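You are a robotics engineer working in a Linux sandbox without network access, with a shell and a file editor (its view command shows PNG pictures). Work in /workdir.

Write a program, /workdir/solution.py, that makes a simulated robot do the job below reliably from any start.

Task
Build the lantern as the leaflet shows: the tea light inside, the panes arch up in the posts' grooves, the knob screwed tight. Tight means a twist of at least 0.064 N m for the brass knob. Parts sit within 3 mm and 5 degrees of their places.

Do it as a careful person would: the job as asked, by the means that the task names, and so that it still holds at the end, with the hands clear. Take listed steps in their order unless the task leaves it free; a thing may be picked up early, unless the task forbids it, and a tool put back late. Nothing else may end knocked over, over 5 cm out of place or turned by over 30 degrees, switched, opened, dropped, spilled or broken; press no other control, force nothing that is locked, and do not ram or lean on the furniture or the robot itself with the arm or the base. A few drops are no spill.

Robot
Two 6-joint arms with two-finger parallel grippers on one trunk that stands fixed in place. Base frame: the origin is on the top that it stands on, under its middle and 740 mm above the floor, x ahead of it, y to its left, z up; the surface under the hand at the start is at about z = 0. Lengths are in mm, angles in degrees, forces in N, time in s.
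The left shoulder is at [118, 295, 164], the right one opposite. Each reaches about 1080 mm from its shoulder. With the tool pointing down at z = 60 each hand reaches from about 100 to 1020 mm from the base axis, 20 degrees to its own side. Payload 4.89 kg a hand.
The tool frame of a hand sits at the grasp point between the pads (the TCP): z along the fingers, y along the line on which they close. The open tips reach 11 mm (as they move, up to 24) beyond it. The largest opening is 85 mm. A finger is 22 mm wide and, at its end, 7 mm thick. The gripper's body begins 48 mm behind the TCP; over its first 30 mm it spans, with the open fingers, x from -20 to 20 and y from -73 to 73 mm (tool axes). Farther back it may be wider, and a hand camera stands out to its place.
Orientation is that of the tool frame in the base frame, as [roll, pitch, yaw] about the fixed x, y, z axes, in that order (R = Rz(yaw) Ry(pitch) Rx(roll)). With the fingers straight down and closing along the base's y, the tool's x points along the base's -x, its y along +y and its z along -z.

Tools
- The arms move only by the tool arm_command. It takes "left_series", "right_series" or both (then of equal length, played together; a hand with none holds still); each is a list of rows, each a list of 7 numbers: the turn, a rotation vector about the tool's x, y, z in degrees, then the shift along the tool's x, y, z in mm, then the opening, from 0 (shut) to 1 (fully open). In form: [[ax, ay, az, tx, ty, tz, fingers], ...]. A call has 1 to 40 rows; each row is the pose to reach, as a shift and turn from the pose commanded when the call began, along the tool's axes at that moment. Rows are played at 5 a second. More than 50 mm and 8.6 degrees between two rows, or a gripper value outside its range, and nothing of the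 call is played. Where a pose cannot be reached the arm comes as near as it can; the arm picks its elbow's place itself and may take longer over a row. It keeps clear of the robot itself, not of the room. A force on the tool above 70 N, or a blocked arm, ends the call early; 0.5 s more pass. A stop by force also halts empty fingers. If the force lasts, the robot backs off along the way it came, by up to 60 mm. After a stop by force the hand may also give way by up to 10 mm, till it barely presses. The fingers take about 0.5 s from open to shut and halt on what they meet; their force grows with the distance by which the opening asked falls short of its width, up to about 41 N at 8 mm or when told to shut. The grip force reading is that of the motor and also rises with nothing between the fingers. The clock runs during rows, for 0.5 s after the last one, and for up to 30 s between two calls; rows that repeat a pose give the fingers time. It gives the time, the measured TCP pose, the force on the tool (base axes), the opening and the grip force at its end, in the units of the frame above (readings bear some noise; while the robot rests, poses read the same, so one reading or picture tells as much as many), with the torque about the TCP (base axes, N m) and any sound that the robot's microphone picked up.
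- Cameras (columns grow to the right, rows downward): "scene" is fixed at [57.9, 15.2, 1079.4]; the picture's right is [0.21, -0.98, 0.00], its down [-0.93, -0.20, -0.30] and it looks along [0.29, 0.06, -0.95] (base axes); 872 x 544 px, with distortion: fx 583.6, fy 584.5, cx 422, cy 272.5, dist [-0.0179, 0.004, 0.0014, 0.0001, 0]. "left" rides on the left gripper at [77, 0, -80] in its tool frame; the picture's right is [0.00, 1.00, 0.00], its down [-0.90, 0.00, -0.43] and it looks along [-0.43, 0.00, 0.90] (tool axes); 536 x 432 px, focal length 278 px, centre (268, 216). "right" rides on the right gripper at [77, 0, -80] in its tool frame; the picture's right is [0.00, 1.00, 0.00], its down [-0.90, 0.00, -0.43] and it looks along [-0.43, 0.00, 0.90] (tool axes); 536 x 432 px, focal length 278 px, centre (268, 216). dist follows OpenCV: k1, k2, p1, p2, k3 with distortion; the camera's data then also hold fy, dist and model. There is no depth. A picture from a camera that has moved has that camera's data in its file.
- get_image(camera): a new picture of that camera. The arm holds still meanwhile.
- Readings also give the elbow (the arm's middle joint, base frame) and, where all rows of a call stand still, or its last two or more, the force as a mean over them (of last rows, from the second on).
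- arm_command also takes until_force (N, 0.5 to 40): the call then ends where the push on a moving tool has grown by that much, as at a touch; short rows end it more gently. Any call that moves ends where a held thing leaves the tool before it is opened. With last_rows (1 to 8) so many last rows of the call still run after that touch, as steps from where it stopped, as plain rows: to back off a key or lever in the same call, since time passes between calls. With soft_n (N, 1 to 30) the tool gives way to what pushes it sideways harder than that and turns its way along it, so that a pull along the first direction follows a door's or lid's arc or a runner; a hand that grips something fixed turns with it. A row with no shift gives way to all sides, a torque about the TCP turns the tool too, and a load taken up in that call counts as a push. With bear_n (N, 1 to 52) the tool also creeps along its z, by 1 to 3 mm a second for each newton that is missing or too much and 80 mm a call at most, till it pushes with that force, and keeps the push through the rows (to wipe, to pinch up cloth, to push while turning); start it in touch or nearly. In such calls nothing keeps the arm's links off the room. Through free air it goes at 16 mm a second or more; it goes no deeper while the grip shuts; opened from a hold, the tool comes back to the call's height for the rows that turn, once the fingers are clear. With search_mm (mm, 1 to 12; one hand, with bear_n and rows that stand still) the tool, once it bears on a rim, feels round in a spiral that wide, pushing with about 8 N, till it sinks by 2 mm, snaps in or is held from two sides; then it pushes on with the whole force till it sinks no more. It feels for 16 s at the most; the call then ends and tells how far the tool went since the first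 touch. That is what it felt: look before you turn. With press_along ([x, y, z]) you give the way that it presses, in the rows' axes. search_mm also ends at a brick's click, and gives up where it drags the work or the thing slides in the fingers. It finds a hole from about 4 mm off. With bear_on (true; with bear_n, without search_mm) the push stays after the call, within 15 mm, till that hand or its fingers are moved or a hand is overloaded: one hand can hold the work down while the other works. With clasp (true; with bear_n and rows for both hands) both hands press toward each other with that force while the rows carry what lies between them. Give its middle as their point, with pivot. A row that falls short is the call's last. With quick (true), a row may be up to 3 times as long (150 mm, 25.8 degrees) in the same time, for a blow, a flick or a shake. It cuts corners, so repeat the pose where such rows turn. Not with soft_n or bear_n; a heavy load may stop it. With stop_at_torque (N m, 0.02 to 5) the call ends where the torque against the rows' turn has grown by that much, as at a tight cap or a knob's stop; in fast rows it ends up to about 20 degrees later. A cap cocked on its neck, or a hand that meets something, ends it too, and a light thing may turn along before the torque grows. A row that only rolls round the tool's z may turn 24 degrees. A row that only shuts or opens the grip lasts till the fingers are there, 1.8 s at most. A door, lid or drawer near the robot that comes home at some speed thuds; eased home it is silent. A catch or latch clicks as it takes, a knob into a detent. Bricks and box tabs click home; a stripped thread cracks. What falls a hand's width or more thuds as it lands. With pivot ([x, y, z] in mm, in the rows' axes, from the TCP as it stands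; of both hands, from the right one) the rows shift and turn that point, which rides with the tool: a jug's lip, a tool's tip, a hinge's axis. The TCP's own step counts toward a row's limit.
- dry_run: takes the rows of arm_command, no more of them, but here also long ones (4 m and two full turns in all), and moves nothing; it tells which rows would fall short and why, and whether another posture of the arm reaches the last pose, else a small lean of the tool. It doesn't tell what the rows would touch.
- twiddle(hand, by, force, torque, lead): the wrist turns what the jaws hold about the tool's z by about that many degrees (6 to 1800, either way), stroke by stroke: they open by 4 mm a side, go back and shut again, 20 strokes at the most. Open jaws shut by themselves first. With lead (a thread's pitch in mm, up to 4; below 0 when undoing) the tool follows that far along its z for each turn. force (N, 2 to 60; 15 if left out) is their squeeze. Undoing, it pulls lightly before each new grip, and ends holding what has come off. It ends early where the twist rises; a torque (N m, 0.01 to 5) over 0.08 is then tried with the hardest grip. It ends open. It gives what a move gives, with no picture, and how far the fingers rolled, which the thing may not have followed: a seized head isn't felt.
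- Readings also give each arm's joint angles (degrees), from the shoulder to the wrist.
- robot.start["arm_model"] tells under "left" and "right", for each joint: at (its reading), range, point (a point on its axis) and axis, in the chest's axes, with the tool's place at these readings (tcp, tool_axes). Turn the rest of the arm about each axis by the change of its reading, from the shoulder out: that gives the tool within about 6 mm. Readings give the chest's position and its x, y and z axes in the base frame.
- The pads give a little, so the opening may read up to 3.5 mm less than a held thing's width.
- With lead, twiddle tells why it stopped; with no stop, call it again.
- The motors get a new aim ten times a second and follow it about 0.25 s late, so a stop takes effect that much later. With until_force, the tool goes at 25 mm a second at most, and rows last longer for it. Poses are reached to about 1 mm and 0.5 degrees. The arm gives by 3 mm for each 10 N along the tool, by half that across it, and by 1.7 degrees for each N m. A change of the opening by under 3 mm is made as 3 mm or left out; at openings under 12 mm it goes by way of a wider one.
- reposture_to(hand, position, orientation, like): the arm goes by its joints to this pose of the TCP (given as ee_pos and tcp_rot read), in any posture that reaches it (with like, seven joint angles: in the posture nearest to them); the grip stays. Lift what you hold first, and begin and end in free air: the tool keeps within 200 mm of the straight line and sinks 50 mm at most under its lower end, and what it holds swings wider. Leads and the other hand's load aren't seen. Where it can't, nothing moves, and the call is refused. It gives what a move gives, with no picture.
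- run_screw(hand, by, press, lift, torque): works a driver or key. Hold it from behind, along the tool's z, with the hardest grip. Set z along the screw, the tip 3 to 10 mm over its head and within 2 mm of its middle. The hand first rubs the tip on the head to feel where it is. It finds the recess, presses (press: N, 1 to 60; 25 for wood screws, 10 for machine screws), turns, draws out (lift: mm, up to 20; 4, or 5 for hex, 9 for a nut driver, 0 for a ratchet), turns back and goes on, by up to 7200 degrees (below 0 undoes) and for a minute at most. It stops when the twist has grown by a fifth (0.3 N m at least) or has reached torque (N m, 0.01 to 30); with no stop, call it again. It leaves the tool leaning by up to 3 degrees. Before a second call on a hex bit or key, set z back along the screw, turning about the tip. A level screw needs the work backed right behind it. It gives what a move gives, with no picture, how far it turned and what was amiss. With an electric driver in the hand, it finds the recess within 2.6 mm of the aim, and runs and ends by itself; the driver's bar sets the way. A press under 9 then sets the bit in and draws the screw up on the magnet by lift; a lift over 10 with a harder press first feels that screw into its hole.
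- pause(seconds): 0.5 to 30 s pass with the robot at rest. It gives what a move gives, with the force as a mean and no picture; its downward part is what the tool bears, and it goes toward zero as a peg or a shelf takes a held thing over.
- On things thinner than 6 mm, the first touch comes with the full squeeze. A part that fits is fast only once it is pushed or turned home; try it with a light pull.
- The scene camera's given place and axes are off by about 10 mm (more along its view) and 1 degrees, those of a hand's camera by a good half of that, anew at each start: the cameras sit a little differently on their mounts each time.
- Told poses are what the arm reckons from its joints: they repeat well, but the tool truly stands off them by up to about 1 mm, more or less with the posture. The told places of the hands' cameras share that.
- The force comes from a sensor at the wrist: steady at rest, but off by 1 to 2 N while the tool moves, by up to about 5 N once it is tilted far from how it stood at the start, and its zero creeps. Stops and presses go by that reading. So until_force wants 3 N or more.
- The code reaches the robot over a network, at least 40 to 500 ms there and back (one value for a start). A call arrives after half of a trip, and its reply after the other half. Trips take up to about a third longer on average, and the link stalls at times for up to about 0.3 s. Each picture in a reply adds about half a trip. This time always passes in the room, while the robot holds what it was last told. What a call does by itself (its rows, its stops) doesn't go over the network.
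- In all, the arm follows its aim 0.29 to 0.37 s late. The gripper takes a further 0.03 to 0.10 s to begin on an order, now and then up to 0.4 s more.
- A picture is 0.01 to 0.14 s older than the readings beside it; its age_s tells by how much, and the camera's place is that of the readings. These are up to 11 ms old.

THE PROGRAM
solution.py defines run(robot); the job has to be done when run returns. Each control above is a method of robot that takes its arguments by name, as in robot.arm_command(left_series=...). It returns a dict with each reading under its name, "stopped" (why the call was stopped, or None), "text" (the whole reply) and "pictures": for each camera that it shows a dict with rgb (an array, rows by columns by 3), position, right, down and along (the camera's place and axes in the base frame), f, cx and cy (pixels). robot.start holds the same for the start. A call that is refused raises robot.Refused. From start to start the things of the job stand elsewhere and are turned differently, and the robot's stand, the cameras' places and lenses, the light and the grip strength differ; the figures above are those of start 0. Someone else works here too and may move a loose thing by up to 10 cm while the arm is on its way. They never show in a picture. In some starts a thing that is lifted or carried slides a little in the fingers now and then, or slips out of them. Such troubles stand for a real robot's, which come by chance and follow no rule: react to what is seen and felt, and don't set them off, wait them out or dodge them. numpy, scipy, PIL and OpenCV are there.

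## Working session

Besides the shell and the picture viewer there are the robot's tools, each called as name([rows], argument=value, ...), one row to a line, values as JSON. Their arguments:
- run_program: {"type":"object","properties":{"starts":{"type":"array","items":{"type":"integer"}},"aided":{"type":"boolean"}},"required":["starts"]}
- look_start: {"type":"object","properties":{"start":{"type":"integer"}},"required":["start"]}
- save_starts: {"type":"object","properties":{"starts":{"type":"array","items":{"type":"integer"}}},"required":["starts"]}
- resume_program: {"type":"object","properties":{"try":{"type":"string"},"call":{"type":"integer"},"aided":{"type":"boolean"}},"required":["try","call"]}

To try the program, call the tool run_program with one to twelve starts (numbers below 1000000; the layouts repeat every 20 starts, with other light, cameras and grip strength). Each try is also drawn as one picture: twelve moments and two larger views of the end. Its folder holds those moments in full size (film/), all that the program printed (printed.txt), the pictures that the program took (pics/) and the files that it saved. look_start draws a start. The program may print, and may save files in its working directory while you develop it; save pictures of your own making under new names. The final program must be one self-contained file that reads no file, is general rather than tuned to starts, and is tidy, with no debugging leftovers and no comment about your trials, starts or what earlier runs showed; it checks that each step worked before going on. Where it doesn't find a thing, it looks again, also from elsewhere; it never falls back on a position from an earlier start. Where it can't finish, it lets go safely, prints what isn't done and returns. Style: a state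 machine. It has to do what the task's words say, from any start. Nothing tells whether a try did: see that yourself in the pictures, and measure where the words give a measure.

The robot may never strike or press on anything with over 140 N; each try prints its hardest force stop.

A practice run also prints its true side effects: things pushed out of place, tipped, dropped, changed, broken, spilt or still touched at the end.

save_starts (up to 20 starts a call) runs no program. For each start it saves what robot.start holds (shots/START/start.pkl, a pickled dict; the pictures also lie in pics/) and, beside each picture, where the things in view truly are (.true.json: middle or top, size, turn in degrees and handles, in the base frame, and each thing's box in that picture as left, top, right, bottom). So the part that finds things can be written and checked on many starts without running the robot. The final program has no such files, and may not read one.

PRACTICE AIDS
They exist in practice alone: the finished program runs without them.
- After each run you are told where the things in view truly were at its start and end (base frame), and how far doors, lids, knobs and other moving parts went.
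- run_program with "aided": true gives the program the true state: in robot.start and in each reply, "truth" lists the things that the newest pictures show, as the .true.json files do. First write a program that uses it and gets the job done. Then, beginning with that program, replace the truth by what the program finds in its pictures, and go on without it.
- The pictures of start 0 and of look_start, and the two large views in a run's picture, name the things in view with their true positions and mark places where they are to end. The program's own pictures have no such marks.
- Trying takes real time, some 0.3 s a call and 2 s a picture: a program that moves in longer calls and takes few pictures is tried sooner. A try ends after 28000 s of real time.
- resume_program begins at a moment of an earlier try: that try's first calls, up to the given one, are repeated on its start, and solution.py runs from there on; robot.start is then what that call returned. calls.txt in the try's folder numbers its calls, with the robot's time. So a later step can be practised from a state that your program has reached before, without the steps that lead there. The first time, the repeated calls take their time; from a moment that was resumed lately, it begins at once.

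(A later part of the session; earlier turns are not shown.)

```bash
cd /workdir; cat src/d_arm.py src/f_zgrip.py
```

```text
# ------------------------------------------------------------------ the robot

DOWN = np.diag([-1.0, 1.0, -1.0])
OPEN = 85.0


class Trouble(Exception):
    """A step did not work out."""


def tip_reach(width):
    """How far the finger tips stand beyond the TCP at an opening."""
    return 24.5 - 57 + np.sqrt(57 ** 2 - (min(width, OPEN) / 2 - 5.2) ** 2)


def finger_solids(width):
    half, tip = max(width, 0) / 2, tip_reach(width)
    solids = []
    for s in (1, -1):
        solids += [box(-11, 11, s * half, s * (half + 8), tip - 38, tip),
                   box(-8, 8, s * (half + 7), s * (half + 15), tip - 45, tip - 4),
                   box(-14, 14, s * half, s * (half + 20), tip - 58, tip - 36),
                   box(-19, 19, s * half, s * min(half + 46, 74), -88, tip - 50)]
    return solids + [box(-19, 19, -half - 1, half + 1, -88, -42)]


HAND_SOLIDS = [drum(40, -200, 40, -80), box(-56, -34, -18, 18, -122, -83),
               box(60, 98, -18, 18, -112, -72), box(30, 70, -10, 10, -135, -90)]
WRIST, LINK_RADIUS = -242 * Z, 62.0


@functools.cache
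def hand_points(width):
    """Points on the surface of a gripper that is so far open."""
    return np.vstack([surface_points(s, 4.0 if s.corners[:, 2].max() > 0 else 10.0)
                      for s in finger_solids(width) + HAND_SOLIDS])


def cross_matrix(v):
    return np.array([[0, -v[2], v[1]], [v[2], 0, -v[0]], [-v[1], v[0], 0]])


class Chain:
    """An arm's kinematics, from the model that the robot gives of itself."""

    def __init__(self, model, chest):
        self.used = [i for i, axis in enumerate(model["axis"]) if np.any(axis)]
        self.zero = np.array(model["at"])[self.used]
        self.limits = np.array(model["range"], float)[self.used]
        self.limits[4] = 15, 165          # clear of the wrist's singular poses
        self.points = apply(chest, np.array(model["point"])[self.used])
        self.axes = np.array([chest[:3, :3] @ unit(model["axis"][i]) for i in self.used])
        self.crosses = [(cross_matrix(a), cross_matrix(a) @ cross_matrix(a)) for a in self.axes]
        u, _, vt = np.linalg.svd(np.array(model["tool_axes"]).T)
        self.tool = chest @ pose(model["tcp"], u @ vt)

    def forward(self, q):
        """The tool's pose, and each joint's point and axis."""
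        R, t = np.eye(3), np.zeros(3)
        points, axes = np.zeros((2, len(q), 3))
        for i, a in enumerate(np.radians(q - self.zero)):
            points[i], axes[i] = R @ self.points[i] + t, R @ self.axes[i]
            R = R @ (np.eye(3) + np.sin(a) * self.crosses[i][0] + (1 - np.cos(a)) * self.crosses[i][1])
            t = points[i] - R @ self.points[i]
        return pose(t, R) @ self.tool, points, axes

    def solve(self, T, q):
        """Joint angles for a pose, reached from q without a change of posture, or None."""
        for _ in range(25):
            now, points, axes = self.forward(q)
            off = T[:3, 3] - now[:3, 3]
            E = T[:3, :3] @ now[:3, :3].T
            turned = 0.5 * np.array([E[2, 1] - E[1, 2], E[0, 2] - E[2, 0], E[1, 0] - E[0, 1]])
            if np.abs(off).max() < 0.5 and np.abs(turned).max() < 0.002:
                return q
            J = np.c_[np.cross(axes, now[:3, 3] - points), 200 * axes].T
            step = np.degrees(np.linalg.solve(J.T @ J + 25 * np.eye(len(q)), J.T @ np.r_[off, 200 * turned]))
            q = q + step / max(1, np.abs(step).max() / 15)
        return None

    def allows(self, q, margin=3.0):
        """Whether the angles of the first joints, or of all, lie in their ranges."""
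        low, high = self.limits[:len(q)].T
        return bool(((q > low + margin) & (q < high - margin)).all())

    def track(self, A, q, B):
        """Joint angles at B after a straight move from A, and the roll about the tool's z on the way."""
        roll = roll_between(A, B)
        for T in between(A, B, roll, 120, 25):
            q = self.solve(T, q)
            if q is None or not self.allows(q[:-1]):
                return None, roll
        _, _, axes = self.forward(q)
        extra = wrap(q[-1]) - q[-1]
        q = np.r_[q[:-1], q[-1] + extra]
        roll += extra * np.sign(axes[-1] @ B[:3, 2])
        return (q if self.allows(q) else None), roll


def roll_between(A, B):
    R = (swing(A[:3, 2], B[:3, 2]) @ A[:3, :3]).T @ B[:3, :3]
    return np.degrees(np.arctan2(R[1, 0], R[0, 0]))


def between(A, B, roll, step, angle):
    """Poses on the straight way from A to B, with the given roll about the tool's z."""
    tilt = rotvec(swing(A[:3, 2], B[:3, 2]))
    way = B[:3, 3] - A[:3, 3]
    n = int(np.ceil(max(np.linalg.norm(way) / step, np.hypot(np.linalg.norm(tilt), roll) / angle, 1e-6)))
    return [pose(A[:3, 3] + t * way, twist(np.r_[0, 0, 0, t * tilt])[:3, :3] @ A[:3, :3] @ turn(Z, t * roll))
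            for t in np.arange(1, n + 1) / n]


class Hand:
    """One arm with its gripper and camera."""

    def __init__(self, rig, side):
        self.rig, self.side = rig, side
        start = rig.read
        self.chain = Chain(start["arm_model"][side], pose(start["chest position"], np.array(start["chest axes"]).T))
        self.base = self.chain.points[0]
        self.outward = np.sign(self.base[1])
        self.bias = np.eye(4)
        self.mount = inv(self.tool) @ View(start["pictures"][side]).camera
        self.aim, self.opening = self.tool, OPEN
        self.home = pose((340, self.outward * 287, 420), turn(Y, 15) @ DOWN)
        self.home_joints = self.chain.track(self.tool, self.joints, self.home)[0]

    def reading(self, name):
        return np.array(self.rig.read[f"{self.side}_{name}"], float)

    @property
    def tool(self):
        axes = Rotation.from_euler("xyz", self.reading("tcp_rot"), degrees=True).as_matrix()
        return self.bias @ pose(self.reading("ee_pos"), axes)

    @property
    def joints(self):
        return self.reading("joint angles")[self.chain.used]

    @property
    def width(self):
        return float(self.reading("grip_width"))

    @property
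    def force(self):
        return self.reading("wrist_force")

    def holds(self, width):
        """Whether the shut fingers have something of this width between them."""
        return max(width - 4, 0.8) < self.width < width + 2.5

    def posture(self, T):
        """Joint angles for a pose, or None where the arm cannot take it."""
        if np.linalg.norm((apply(T, WRIST) - self.base)[:2]) < 238:
            return None
        return self.chain.track(self.home, self.home_joints, T)[0]

    def links(self, q):
        """Points along the middle of the forearm and the wrist."""
        T, joints, _ = self.chain.forward(q)
        line = np.vstack([joints[2:5], apply(T, 1.1 * WRIST), apply(T, 0.85 * WRIST)])
        return np.vstack([np.linspace(a, b, 6) for a, b in zip(line, line[1:])])

    def room_from_arm(self, points, q):
        """How far points keep from the arm's base, shoulder and upper arm."""
        _, joints, axes = self.chain.forward(q)
        upper = joints[2] - joints[1]
        line = [joints[0] * (1, 1, 0), joints[0], joints[1], joints[1] + upper - axes[1] * (upper @ axes[1])]
        middle = np.vstack([np.linspace(a, b, 12) for a, b in zip(line, line[1:])])
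        return cKDTree(middle).query(points)[0].min(initial=np.inf) - LINK_RADIUS - 8

    def rows(self, poses):
        rows, last = [], np.zeros(3)
        for T in poses:
            S = inv(self.aim) @ T
            turned = rotvec(S)
            last = min(turned, turned - 360 * unit(turned), key=lambda v: np.linalg.norm(v - last))
            rows.append([float(v) for v in (*last, *S[:3, 3], self.opening / OPEN)])
        return {f"{self.side}_series": rows}

    def play(self, poses, **options):
        """Go through the poses; tells whether the touch that the options ask for ended the move."""
        while poses:
            n = 1
            while n < min(len(poses), 40) and gap(self.aim, poses[n])[1] < 160:
                n += 1
            stopped = self.rig.call("arm_command", **self.rows(poses[:n]), **options)["stopped"]
            if stopped and "as was asked" in stopped:
                way = unit(poses[n - 1][:3, 3] - self.aim[:3, 3])
                row = min(poses[:n], key=lambda T: sum(gap(T, self.tool)))
                self.aim = pose(way * ((self.tool - row)[:3, 3] @ way)) @ row
                return True
            self.aim, poses = poses[n - 1], poses[n:]
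            if stopped or gap(self.aim, self.tool)[0] > 8:
                self.aim = self.tool
                raise Trouble(stopped or f"the {self.side} arm fell short")
            self.aim = self.aim @ twist(0.1 * untwist(inv(self.aim) @ self.tool))
        return False

    def route(self, goals, step=40.0, angle=8.0):
        """Poses along straight moves through the goals, with the wrist kept in its range."""
        poses, T, q = [], self.aim, self.joints
        for goal in goals:
            q, roll = self.chain.track(T, q, goal)
            if q is None:
                return None
            poses += between(T, goal, roll, step, angle)
            T = goal
        return poses

    def obstacle_on(self, goals):
        """What the robot itself has against this route, or None."""
        poses = self.route(goals, 150.0, 45.0)
        if poses is None:
            return "out of reach"
        reply = self.rig.call("dry_run", **self.rows(poses[-40:]))
        return reply["text"] if "short" in reply["text"] else None

    def move(self, *goals, step=40.0, **options):
        poses = self.route(goals, step)
        if poses is None:
            raise Trouble(f"the {self.side} arm cannot reach {np.round(goals[-1][:3, 3])}")
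        return self.play(poses, **options)

    def set_fingers(self, opening, rows=3):
        self.opening = float(np.clip(opening, 0, OPEN))
        self.play([self.aim] * rows)

    def look(self):
        picture = self.rig.call("get_image", camera=self.side)["pictures"][self.side]
        view = View(picture, self.rig.covers(self))
        view.tool, view.camera = self.tool, self.tool @ self.mount
        return view


class Rig:
    """The robot, with its newest readings."""

    def __init__(self, robot):
        self.robot = robot
        self.read = dict(robot.start)
        self.hands = [Hand(self, "left"), Hand(self, "right")]

    def call(self, name, **arguments):
        reply = getattr(self.robot, name)(**arguments)
        self.read.update(reply)
        return reply

    def scene(self):
        return View(self.call("get_image", camera="scene")["pictures"]["scene"], self.covers())

    def covers(self, looking=None):
        return [(finger_solids(hand.width) + ([] if hand is looking else HAND_SOLIDS), hand.tool) for hand in self.hands]

    def other(self, hand):
        return self.hands[hand is self.hands[0]]


# ------------------------------------------------------------------ ways of holding a part and of seating it


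class Grip:
    """A way of holding a part: a pinch, and the tool's pose in the part's frame."""

    def __init__(self, pinch, T, kind):
        self.pinch, self.pose, self.kind = pinch, T, kind
        self.slant = 180 - lean(T)

    def drawn_back(self):
        """This grip, then shallower ones, which keep the tips off the ground when the hand leans."""
        most = 0 if self.pinch.flush else min(abs(wrap(self.slant, 180)) / 4, self.pinch.depth + 3)
        return [Grip(self.pinch, self.pose @ shift(0, 0, -back), self.kind) for back in np.arange(0, most + 1, 2.5)]


def clearance(solids, points):
    return min(solid.distance(points).min() for solid in solids)


@functools.cache
def grips(part):
    """All grips that a part leaves room for."""
    found = []
    skin = np.vstack([surface_points(solid, 4.0) for solid in part.shape.solids])
    for number, pinch in enumerate(part.pinches):
        flips = (0, 180) if pinch.frame[:2, 3].any() else (0,)
        for flip, tilt in itertools.product(flips, sorted({wrap(sign * t) for t in pinch.tilts for sign in (1, -1)})):
            T = pinch.frame @ spin(Z, flip) @ spin(Y, tilt) @ pose(axes=DOWN) @ shift(0, 0, pinch.depth - tip_reach(pinch.width))
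            if all(clearance(finger_solids(width) + HAND_SOLIDS, apply(inv(T), skin)) > -0.5 for width in (pinch.width + 1, pinch.opening)):
                found += [Grip(pinch, spin(Z, yaw) @ T, (number, flip, tilt))
                          for yaw in np.arange(0, 360, 360 / part.turns if part.turns else 15)]
    return found


def partners(part, hold, pinch):
    """Grips for seating with which one hand can take a part out of the other, which has it by that hold and pinch."""
    def apart(grip):
        T = hold @ grip.pose
        return min(clearance(finger_solids(theirs) + HAND_SOLIDS, apply(T @ shift(0, 0, back), hand_points(round(ours))))
                   for theirs, ours, back in ((pinch.width, grip.pinch.opening, 0), (pinch.width, grip.pinch.opening, -30),
                                              (pinch.opening, grip.pinch.width, 0)))
    return (grip for grip in grips(part) if grip.pinch is part.pinches[0] and grip.slant < 1 and apart(grip) > 8)


def lying_down(part, hold):
    """Attitudes in which a part, held so, can be let go to lie on its side, the flattest first."""
    upright_hand = DOWN @ hold[:3, :3]
    axis = upright_hand[:, 2]
    level = swing(axis, X if abs(axis[2]) > 0.99 else axis * (1, 1, 0)) @ upright_hand
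    if part is PANE:
        level = swing(level[:, 1], Z * np.sign(level[2, 1] + 1e-9)) @ level
    across = np.cross(level[:, 2], Z)
    return [turn(across, a) @ level for a in (0, 15, -15, 30, -30)[:3 if part.rolls else 5]]


def straight_way(seat, entry):
    """A part's poses on the way into its seat, closely spaced where it may touch."""
    heights = np.r_[entry + np.arange(2, -3, -1.0), np.arange(entry - 3, 3, -4.0), np.arange(2, -8, -1.0)]
    return [raised(seat, height) for height in heights]


def corner_first_way(seat, entry, side):
    """A pane's poses into its grooves: one corner enters and eases its post aside,
    the other follows, and a slight sway lets both edges drop into the grooves."""
    def at(x, y, depth, tilt):
        return seat @ shift(side * x, y, entry - depth) @ spin(Y, side * tilt) @ shift(-side * 36, 0, 0)
    marks = np.array([(34.3, 0, -3, 4), (34.3, 0, 2.7, 4), (37, 0, 3, 4), (37, 0, 3.5, 0), (36, 0, 8, 0),
                      (36, 1.2, 9, 0), (36, -1.2, 11, 0), (36, 0, 12, 0)])
    steps = [np.linspace(a, b, n + 1)[:-1] for a, b, n in zip(marks, marks[1:], (6, 2, 5, 2, 3, 6, 3))]
    return [at(*mark) for mark in np.vstack(steps)] + straight_way(seat, entry - 10)[5:]


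def probe_offsets(part):
    """Rounds of small level shifts, in the tool's axes, with which a part is offered to its seat."""
    if part is PANE:
        return [[(0, 0), (0, r), (0, -r)] for r in (0.5, 0.9, 0.5, 1.3)]
    return [[(0, 0), *(turn(Z, a + k * 360 / n)[:2, 0] * r for k in range(n))]
            for r, n, a in ((0.6, 4, 0), (0.8, 4, 45), (1.3, 8, 0))]


def misfit(part, seat, T):
    """How far a part at T is from its seat, in mm and in degrees, up to turns in which it is alike."""
    off = inv(seat) @ T
    yaw = abs(wrap(heading(off), 360 / part.turns)) if part.turns else 0
    return np.linalg.norm(apply(off, part.middle) - part.middle), max(lean(off), yaw)
```

```bash
cd /workdir; cat src/f_world.py; sed -n 1,330p src/g_build.py
```

```text
# ------------------------------------------------------------------ the work place

MAST = box(-200, 75, -75, 75, 0, 1200)
BOUNDS = [box(350, 450, -900, 900, -29, 1200), box(-600, 450, 775, 875, -29, 1200)]
CARRY_HEIGHT = 85.0


class Thing:
    """One part of the kit, where it was last seen, and its stand in a rack as long as it may be there."""

    def __init__(self, part, T=None):
        self.part, self.pose = part, T
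        self.stand = T
        self.fallen = False               # whether it may lie in any attitude, and on other things


class World:
    """What is known to stand where."""

    def __init__(self, foot, leaflet):
        self.foot, self.leaflet = foot, leaflet
        self.things = [Thing(part) for part in (FRAME, ROOF, HOLDER, LIGHT, KNOB)]
        for part, stands, yaw in ((POST, POST_STANDS, 0), (PANE, PANE_STANDS, 90)):
            self.things += [Thing(part, foot @ upright((x, y, BOARD_TOP - FOOT_TOP), yaw)) for x, y in stands]

    def move_foot(self, foot):
        for thing in self.things:
            if thing.stand is not None:
                thing.pose = thing.stand = foot @ inv(self.foot) @ thing.stand
        self.foot = foot

    def known(self, *without):
        """The solids that stand on the work top, with their poses."""
        return ([(FOOT.solids + RACKS, self.foot), ([LEAFLET], self.leaflet)]
                + [(t.part.shape.solids, t.pose) for t in self.things if t.pose is not None and t not in without])

    def alike(self, thing):
        """What stands on the work top and shows the same colour as a thing."""
        return [([LEAFLET], self.leaflet)] + [(t.part.shape.solids, t.pose) for t in self.things
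                                              if t.pose is not None and t is not thing and t.part.colour == thing.part.colour]

    def room(self, points, *without, enough=30.0):
        """How far points keep from everything, up to enough."""
        least = min(enough, points[:, 2].min())
        for solids, T in self.known(*without) + [([BOARD] + BOUNDS, self.foot), ([MAST], np.eye(4))]:
            local = apply(inv(T), points)
            for solid in solids:
                near = ((local > solid.low - least) & (local < solid.high + least)).all(1)
                if near.any():
                    least = min(least, solid.distance(local[near]).min())
                if least <= 0:
                    return 0.0
        return least

    def free_spots(self, thing, radius):
        """Level places with nothing within radius."""
        disc = np.vstack([circle(r, 0, 24) for r in np.linspace(2, radius, 6)])
        for x, y in itertools.product(range(-210, 111, 20), range(-420, 421, 20)):
            place = apply(self.foot, (x, y, 0)) * (1, 1, 0)
            ground = ground_under(place + disc, self.foot)
            if place[0] > 140 and np.ptp(ground[:96]) == 0 and ground.max() <= BOARD_TOP:
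                if self.room(place + disc + (ground.max() + 3) * Z, thing, enough=3) > 2.9:
                    yield place + ground[0] * Z


def not_along(direction):
    """Rates lines of sight by how nearly they run along a level direction."""
    return lambda sight, T: 70 * (unit(sight[:2]) @ unit(direction[:2])) ** 2


def unlike(sights):
    """Rates lines of sight by how near they come to earlier ones."""
    return lambda sight, T: 160 * max(np.exp(-(np.linalg.norm(sight - unit(s)) / 0.55) ** 2) for s in sights)


class Pilot:
    """Finds poses and ways on which a hand and its load keep clear of the world."""

    def __init__(self, world):
        self.world = world

    def room_at(self, hand, T, width, *without):
        """The room round a gripper at T; 0 where the arm cannot be there."""
        room = self.world.room(apply(T, hand_points(round(width))), *without)
        if room > 0:
            q = hand.posture(T)
            if q is None or self.world.room(hand.links(q), *without, enough=LINK_RADIUS) < LINK_RADIUS:
                return 0.0
        return room

    def is_clear(self, hand, goals, load):
        """Whether the way through the goals has room; near its ends it need have no more than they have."""
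        poses = hand.route(goals, 25.0, 12.0)
        if poses is None:
            return False
        points = np.vstack([hand_points(round(max(hand.width, hand.opening))), load])
        ends = [(T, self.world.room(apply(T, points)), apply(T, points)[:, 2].min()) for T in (hand.aim, goals[-1])]
        q = hand.joints
        from_arm = min(25, hand.room_from_arm(apply(hand.aim, load), q) - 3)
        for T in poses:
            spread = apply(T, points)
            away = [np.linalg.norm((T - end)[:2, 3]) + gap(T, end)[1] for end, _, _ in ends]
            room = min(25, *[0.7 * at_end + 0.4 * d for (_, at_end, _), d in zip(ends, away)])
            height = min(CARRY_HEIGHT, *[low - 3 + d for (_, _, low), d in zip(ends, away)])
            if spread[:, 2].min() < height or self.world.room(spread) < room:
                return False
            if len(load):
                q = hand.chain.solve(T, q)
                if q is None or hand.room_from_arm(apply(T, load), q) < from_arm:
                    return False
        return True

    def way(self, hand, goal, onward=(), load=()):
        """Goals that lead a hand to a pose from which it can go onward, or None."""
        start, load = hand.aim, np.reshape(load, (-1, 3))
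        top = max(start[2, 3], goal[2, 3])
        hub = pose(apply(self.world.foot, (0, 100 * hand.outward, 0)), goal[:3, :3])
        outward = pose(80 * unit((start[:3, 3] - hand.base) * (1, 1, 0)) + 80 * Z) @ start
        ways = [[goal]] + [[first] + [raised(T, height - T[2, 3]) for T in (first, *via, goal)] + [goal]
                           for first, via in ((start, []), (outward, []), (start, [hub]), (outward, [hub]))
                           for height in np.arange(top, max(top, 400) + 1, 35) if height >= first[2, 3]]
        for goals in itertools.islice((goals for goals in ways if self.is_clear(hand, goals, load)), 0, 9, 2):
            obstacle = hand.obstacle_on(goals + list(onward))
            if not obstacle:
                return goals
            if "no clear posture reaches the last" in obstacle:
                break
        return None

    def go(self, hand, goal, onward=(), load=()):
        """Take a hand to a pose, if there is a way."""
        goals = self.way(hand, goal, onward, load)
        if goals is not None:
            hand.move(*goals)
        return goals is not None

    def park(self, hand, busy=0.0):
        """Take a hand away from the foot and from the y at which the other one is busy."""
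        edge = max(hand.outward * self.world.foot[1, 3] + 50, hand.outward * busy)
        for margin in (280, 220, 160):
            spot = hand.home.copy()
            spot[1, 3] = hand.outward * max(abs(spot[1, 3]), edge + margin)
            if gap(hand.tool, spot)[0] < 10 or self.go(hand, spot):
                return
        raise Trouble(f"the {hand.side} arm finds no way aside")

    def face(self, hand, points, without=(), dislike=lambda sight, T: 0, distance=190.0):
        """Set a hand's camera on points, if there is a free place; dislike rates a line of sight and its tool pose."""
        target, options = points.mean(0), []
        for yaw, tilt, far, aside in itertools.product(range(0, 360, 30), (0, 15, -15, 30, -30), (1, 1.3, 1.7),
                                                       ((0, 0), (0, -0.3), (0.4, 0), (-0.4, 0))):
            axes = turn(Z, yaw) @ turn(Y, tilt) @ DOWN
            sight = axes @ hand.mount[:3, :3] @ unit((*aside, 1))
            eye = target - far * distance * sight
            T = pose(eye - axes @ hand.mount[:3, 3], axes)
            cost = (0.6 * abs(tilt) + 60 * (far - 1) + 30 * np.linalg.norm(aside) + 0.08 * gap(T, hand.tool)[1]
                    + 300 * max(0, -sight[2] - 0.95) + dislike(sight, T))
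            options.append((cost, T, eye))
        known = self.world.known(*without)
        exposed = gaps(points, known, self.world.foot) > 0
        usable = (T for most in (0.25, 0.7) for _, T, eye in sorted(options, key=lambda option: option[0])
                  if hidden(known, eye, points[exposed], 0).sum() <= most * exposed.sum()
                  and self.room_at(hand, T, hand.opening) > 24)
        return any(self.go(hand, T) for T in itertools.islice(usable, 0, 60, 5))

# ------------------------------------------------------------------ the job

SURE = 0.6
TWIST, PITCH = 0.12, 1.0
ATTEMPTS = 24
REGIONS = [(-120, 230), (60, 230), (0, 0), (-160, 0), (-120, -230), (60, -230), (-40, 450), (-40, -450)]


class Builder:
    """The state machine: each state is a method that returns the next one."""

    def __init__(self, robot):
        self.rig = Rig(robot)
        self.mishaps = (Trouble, robot.Refused)
        self.steps = leaflet_steps()
        self.world = self.pilot = None
        self.step = self.thing = self.hand = self.grip = None
        self.taken = None                 # the held part's pose in the tool's frame, as taken or as it has slid
        self.hold = None                  # the same as last seen; None while no part is held
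        self.watched = False              # whether the other hand's camera is set on the seat
        self.views = []                   # the pictures in which the part was found
        self.missed = []                  # tool poses at which a grasp has failed
        self.dead_ends = []               # places at which a fallen part was looked for in vain
        self.attempts = 0                 # at this step
        self.refusals = 0                 # how often the part, held as it is, has not gone in

    def run(self):
        state = self.survey
        while state:
            try:
                state = state()
            except self.mishaps as trouble:
                print("trouble:", trouble)
                state = self.recover
            self.attempts += state in (self.find, self.examine, self.hand_over, self.recover)
            if self.attempts > ATTEMPTS and state not in (self.finish, None):
                state = self.give_up

    # ---- getting to know the place

    def survey(self):
        for hand in self.rig.hands:
            hand.move(raised(hand.aim, max(0, 380 - hand.aim[2, 3])), hand.home)
        views = [hand.look() for hand in self.rig.hands] + [self.rig.scene()]
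        foot, match = find_foot(views)
        if match < 0.45:
            raise Trouble("the lantern's foot is not in sight")
        self.world = World(foot, find_leaflet(views[:2], foot))
        self.pilot = Pilot(self.world)
        for hand in self.rig.hands:
            self.take_over(hand)
            self.calibrate(hand)
        for hand, view in zip(self.rig.hands, views):
            view.camera = hand.bias @ view.tool @ hand.mount
        for thing in self.world.things:
            if thing.pose is None:
                thing.pose = self.spot(thing, views[:2])
        return self.choose

    def take_over(self, hand, busy=0.0):
        """Make a hand the working one, about at this y, and take the other out of its way."""
        self.hand, self.watched = hand, False
        self.pilot.park(self.rig.other(hand), busy)

    def calibrate(self, hand):
        """Find how the hand's camera sits, from pictures of the foot, and the foot with it."""
        world = self.world
        top = world.foot[:3, 3]
        poses = [pose(top + place, turn(Z, yaw) @ DOWN) for place, yaw in
                 (((-20, 0, 270), 0), ((0, 0, 130), -100), ((0, 70, 170), 0), ((0, -70, 170), 0), ((0, 0, 130), 100))]
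        for axes, distance in ((turn(Y, 25) @ DOWN, 250), (turn(X, -25 * hand.outward) @ DOWN, 270)):
            poses.append(pose(top - axes @ apply(hand.mount, distance * Z), axes))
        views, wobbles = [], []
        for T in poses:
            if self.pilot.go(hand, T):
                view = hand.look()
                seen = Loose(world.foot, (4, 4, 4, 0.5, 0.5, 1), shape=FOOT)
                scan([view], seen, grid((26, 2), (26, 2), (20, 4), (0, 0), (0, 0), (2, 2)))
                wobbles.append(Loose(np.eye(4), (0.3, 0.3, 0.3, 0.05, 0.05, 0.05)))
                wobbles[-1].x = untwist(inv(view.camera) @ world.foot @ inv(seen.pose) @ view.camera)
                views.append(view)
        foot = Loose(world.foot, (8, 8, 1, 0, 0, 2), shape=FOOT)
        mount = Loose(np.eye(4), (6, 6, 9, 0.6, 0.6, 0.5))
        fit(views, [foot], reaches=(5, 8, 5, 3, 2, 2), cameras=[[mount, wobble] for wobble in wobbles])
        if len(views) < 4 or foot.support < 0.5:
            raise Trouble(f"the {hand.side} camera does not show the foot well")
        hand.mount = hand.mount @ mount.pose
        if hand is self.rig.hands[0]:
            world.move_foot(upright((*foot.pose[:2, 3], FOOT_TOP), heading(foot.pose)))
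        correction = world.foot @ inv(foot.pose)
        hand.bias, hand.aim = correction @ hand.bias, correction @ hand.aim

    # ---- finding the next part

    def choose(self):
        self.attempts, self.missed, self.dead_ends = 0, [], []
        self.step = next((step for step in self.steps if step.thing is None), None)
        if self.step is None:
            return self.finish
        built = [step.thing for step in self.steps]
        self.thing = next(t for t in self.world.things if t.part is self.step.part and t not in built)
        return self.find

    def spot(self, thing, views):
        """The likeliest pose of a loose thing in any of the views, or None."""
        known, foot, part = self.world.known(thing), self.world.foot, thing.part
        last = [] if thing.pose is None else [apply(thing.pose, part.middle)]
        found = [recognise([view], part, place, known, foot)
                 for view in views for place in sightings(view, part, known, known, foot)[:3] + last]
        T, sure = max(found, key=lambda f: f[1], default=(None, 0.0))
        return T if sure > SURE else None

    def look_near(self, points, without, **options):
        """A picture of points by the nearer hand, or else by the other."""
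        y = points[:, 1].mean()
        for hand in sorted(self.rig.hands, key=lambda hand: -hand.outward * y):
            self.take_over(hand, y)
            hand.opening = OPEN
            if self.pilot.face(hand, points, without, **options):
                return hand.look()
        raise Trouble(f"no hand can look for the {self.thing.part.name}")

    def find(self):
        thing, part = self.thing, self.thing.part
        if thing.stand is not None:
            return self.find_in_rack
        if thing.pose is None or thing.fallen:
            return self.search
        first = self.look_near(apply(thing.pose, part.points[::12]), [thing])
        self.views = [first]
        thing.pose = self.spot(thing, self.views)
        if thing.pose is None:
            return self.search
        if self.pilot.face(self.hand, apply(thing.pose, part.points[::12]), [thing],
                           not_along(thing.pose[:3, 3] - first.camera[:3, 3])):
            self.views.append(self.hand.look())
            T, sure = recognise(self.views, part, apply(thing.pose, part.middle), self.world.known(thing), self.world.foot, 6)
            if sure < SURE:
                raise Trouble(f"the {part.name} is not where it was")
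            thing.pose = T
        return self.approach

    def find_in_rack(self):
        thing, part = self.thing, self.thing.part
        points = apply(thing.stand, part.points[::12])
        options = {"dislike": not_along(thing.stand[:3, 0])} if part is PANE else {}
        self.views = [self.look_near(points[points[:, 2] > 40], [thing], **options)]
        body = in_rack(self.views, part, thing.stand, self.world.known(thing))
        if body.support < 0.55:
            thing.stand, thing.fallen = None, True
            return self.search
        T = grooves_forward(self.views, body.pose) if part is POST else body.pose
        thing.pose, thing.fallen = upright(T[:3, 3], heading(T)), False
        return self.approach

    def wide_views(self):
        """Pictures of where the part was last, of the whole work top, and of each region of it."""
        world, thing = self.world, self.thing
        if thing.pose is not None:
            with contextlib.suppress(Trouble):
                yield self.look_near(apply(thing.pose, thing.part.middle) + square(80, 25), [thing], distance=280)
        for hand in self.rig.hands:
            hand.opening = OPEN
            self.take_over(hand)
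            if self.pilot.go(hand, hand.home):
                yield hand.look()
        for place in REGIONS:
            with contextlib.suppress(Trouble):
                yield self.look_near(apply(world.foot, square(120, 0, place)), world.things, distance=280)

    def search(self):
        world, thing = self.world, self.thing
        thing.fallen |= self.attempts > 3
        for view in self.wide_views():
            if not thing.fallen:
                T = self.spot(thing, [view])
                if T is not None:
                    thing.pose = T
                    return self.find
                continue
            for place in sightings(view, thing.part, world.known(thing), world.alike(thing), world.foot):
                if all(np.linalg.norm(place - other) > 25 for other in self.dead_ends):
                    self.views, self.dead_ends = [view], self.dead_ends + [place]
                    thing.pose = pose(place - thing.part.middle)
                    return self.examine
        thing.fallen, self.dead_ends = True, []
        raise Trouble(f"the {thing.part.name} is not in sight")

    def examine(self):
        """Make out how a fallen part lies, from several sides."""
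        world, thing, part = self.world, self.thing, self.thing.part
        known, masks, seat = world.known(thing), world.alike(thing), world.foot @ self.step.seat
        points, guesses = apply(thing.pose, part.middle) + square(30, 10), [seat]
        for distance in (250, 210, 190):
            sights = [points.mean(0) - view.camera[:3, 3] for view in self.views]
            self.views.append(self.look_near(points, [thing], dislike=unlike(sights), distance=distance))
            thing.pose, sure = unravel(self.views, part, points.mean(0), known, masks, world.foot, guesses)
            points, guesses = apply(thing.pose, part.points[::12]), [thing.pose]
            if sure < SURE - 0.15:
                break
        if sure < SURE:
            return self.search
        self.dead_ends = []
        if part is POST:
            thing.pose = grooves_forward(self.views, thing.pose if lean(thing.pose) < 90 else thing.pose @ part.flip)
        distance, angle = misfit(part, seat, thing.pose)
        if part is KNOB and angle < 8 and distance < 8.5:
            return self.resume_screwing
        if part is not KNOB and angle < 3 and distance < 2.5 and (part is not POST or gap(seat, thing.pose)[1] < 45):
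            return self.accept
        return self.approach

    # ---- taking hold

    def seats(self, hand, hold):
        """Turns about its seat with which the part, held so, can be seated, the best first."""
        part, options = self.step.part, []
        if 180 - lean(hold) > (3 if part is KNOB else 35):
            return []
        for yaw in [0] if part is POST else np.arange(0, 360, 360 / part.turns if part.turns else 30):
            T = self.world.foot @ self.step.seat @ spin(Z, yaw) @ inv(hold)
            room = self.pilot.room_at(hand, T, part.pinches[0].width + 12, self.thing)
            if room > 1.5:
                options.append((abs(hand.posture(T)[-1]) / 10 - min(room, 10), yaw))
        return [yaw for _, yaw in sorted(options)]

    def rests(self, hand, hold, pinch, standing):
        """Poses in which the part, held so, can be put down, standing or lying, with room to take it again."""
        part, foot = self.thing.part, self.world.foot
        handy = apply(foot, (-40, 110 * hand.outward, 0))
        spots = sorted(self.world.free_spots(self.thing, (part.radius if standing else part.size / 2) + 26),
                       key=lambda place: np.linalg.norm(place - handy))
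        again = [grip.drawn_back()[-1] for grip in grips(part) if grip.slant < 1] if standing else []
        for axes in [np.eye(3)] if standing else lying_down(part, hold):
            hand_low = apply(pose(axes=axes) @ inv(hold), hand_points(round(pinch.width)))[:, 2].min()
            if hand_low < (part.points @ axes[2]).min() + 1.5:
                continue
            for place, yaw in itertools.product(spots[:24:3], range(0, 360, 45)):
                T = resting(part, (turn(Z, yaw) @ axes)[None], place, foot)
                if self.pilot.room_at(hand, T @ inv(hold), pinch.opening, self.thing) > 1.5 and (
                        not again or any(self.room_for(hand, T, grip) for grip in again[:12])):
                    yield T

    def room_for(self, hand, T, grip):
        """The room that a hand has for a grip on the part at T; 0 if it is too little."""
        pinch = grip.pinch
        tool = T @ grip.pose @ shift(0, 0, -5 * pinch.flush)
        room = self.pilot.room_at(hand, tool, pinch.opening, self.thing)
        if room < 2 or self.world.room(apply(tool, hand_points(round(pinch.width))), self.thing) < 0.8:
            return 0.0
        return room if self.pilot.room_at(hand, tool @ shift(0, 0, -25), pinch.opening, self.thing) > 2 else 0.0

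    def detour(self, hand, grip):
        """What it costs to get the part, held so, into a grip for seating; None where there is no way."""
        part, hold = self.thing.part, inv(grip.pose)

        def can_rest(standing):
            return next(self.rests(hand, hold, grip.pinch, standing), None) is not None

        if part not in (POST, PANE) and grip.slant < 60 and can_rest(True):
            return 30 + grip.slant / 2
        if any(any(partners(part, hold @ end, grip.pinch)) for end in self.ends()):
            return 90 + 60 * grip.pinch.flush
        return 250 if part not in (FRAME, ROOF) and can_rest(False) else None

    def ends(self):
        """A post may go in either end up."""
        return [np.eye(4)] + [POST.flip] * (self.thing.part is POST)

    def usable_grips(self, hand):
        """The best few (cost, hand, grip) with which a hand can take the part and get on with it."""
        thing, options = self.thing, []
        for grip in grips(thing.part):
            T = thing.pose @ grip.pose
            if lean(T) > 115 and abs(T[2, 1]) < (0.14 if thing.part.rolls and lean(thing.pose) > 55 else 0.9):
                failures = sum(gap(T, other)[0] < 12 and gap(T, other)[1] < 20 for other in self.missed)
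                options.append((180 - lean(T) + 0.03 * gap(T, hand.aim)[1] + 40 * failures + 15 * (hand is not self.hand), grip))
        usable, detours = [], {}
        for cost, grip in sorted(options, key=lambda option: option[0]):
            if len(usable) > 5 and cost > min(c for c, _, _ in usable):
                break
            rooms = ((self.room_for(hand, thing.pose, g), k, g) for k, g in enumerate(grip.drawn_back()))
            room, backs, grip = next((found for found in rooms if found[0]), (0, 0, None))
            if not room:
                continue
            cost += 3 * max(0, 8 - room) + 5 * backs
            if self.seats(hand, inv(grip.pose)):
                usable.append((cost + grip.slant / 2, hand, grip))
                continue
            if (grip.kind, backs) not in detours:
                detours[grip.kind, backs] = self.detour(hand, grip)
            if detours[grip.kind, backs]:
                usable.append((cost + detours[grip.kind, backs], hand, grip))
        return sorted(usable, key=lambda option: option[0])[:8]

    def stand_off(self, grip):
        """How far back along its axis a hand waits before it takes a grip."""
        behind = apply(inv(grip.pose), self.thing.part.shape.corners)[:, 2].min()
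        return shift(0, 0, -np.clip(tip_reach(grip.pinch.opening) + 18 - behind, 30, 70))

    def approach(self):
        thing = self.thing
        options = self.usable_grips(self.hand)
        if not options or options[0][0] > 15:
            options += self.usable_grips(self.rig.other(self.hand))
        for _, hand, grip in sorted(options, key=lambda option: option[0]):
            T = thing.pose @ grip.pose
            self.take_over(hand, T[1, 3])
            hand.opening = grip.pinch.opening
            if self.pilot.go(hand, T @ self.stand_off(grip), [T]):
                self.grip = grip
                return self.grasp
            self.missed.append(T)
        raise Trouble(f"no way to take hold of the {thing.part.name}")

    def look_again(self):
        """Make sure from close by that the part is still there, and find it more exactly."""
        world, thing, part = self.world, self.thing, self.thing.part
        known = world.known(thing)
        self.views.append(self.hand.look())
        if thing.stand is not None:
            body = in_rack(self.views, part, thing.pose, known)
            T, sure = upright(body.pose[:3, 3], heading(body.pose)), body.support + 0.1
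        elif thing.fallen:
            T = refit(self.views, part, thing.pose, known, (2, 2, 2, 2, 2, 2), (3, 2)).pose
            body = refit(self.views[-1:], part, T, known, (0.4, 0.4, 0.4, 0.2, 0.2, 0.2), (3, 2))
            T, sure = body.pose, judge(self.views[-1:], part, body, known, world.alike(thing)) + 0.1
        else:
            T, sure = refine(self.views, part, thing.pose, known, world.foot)
```

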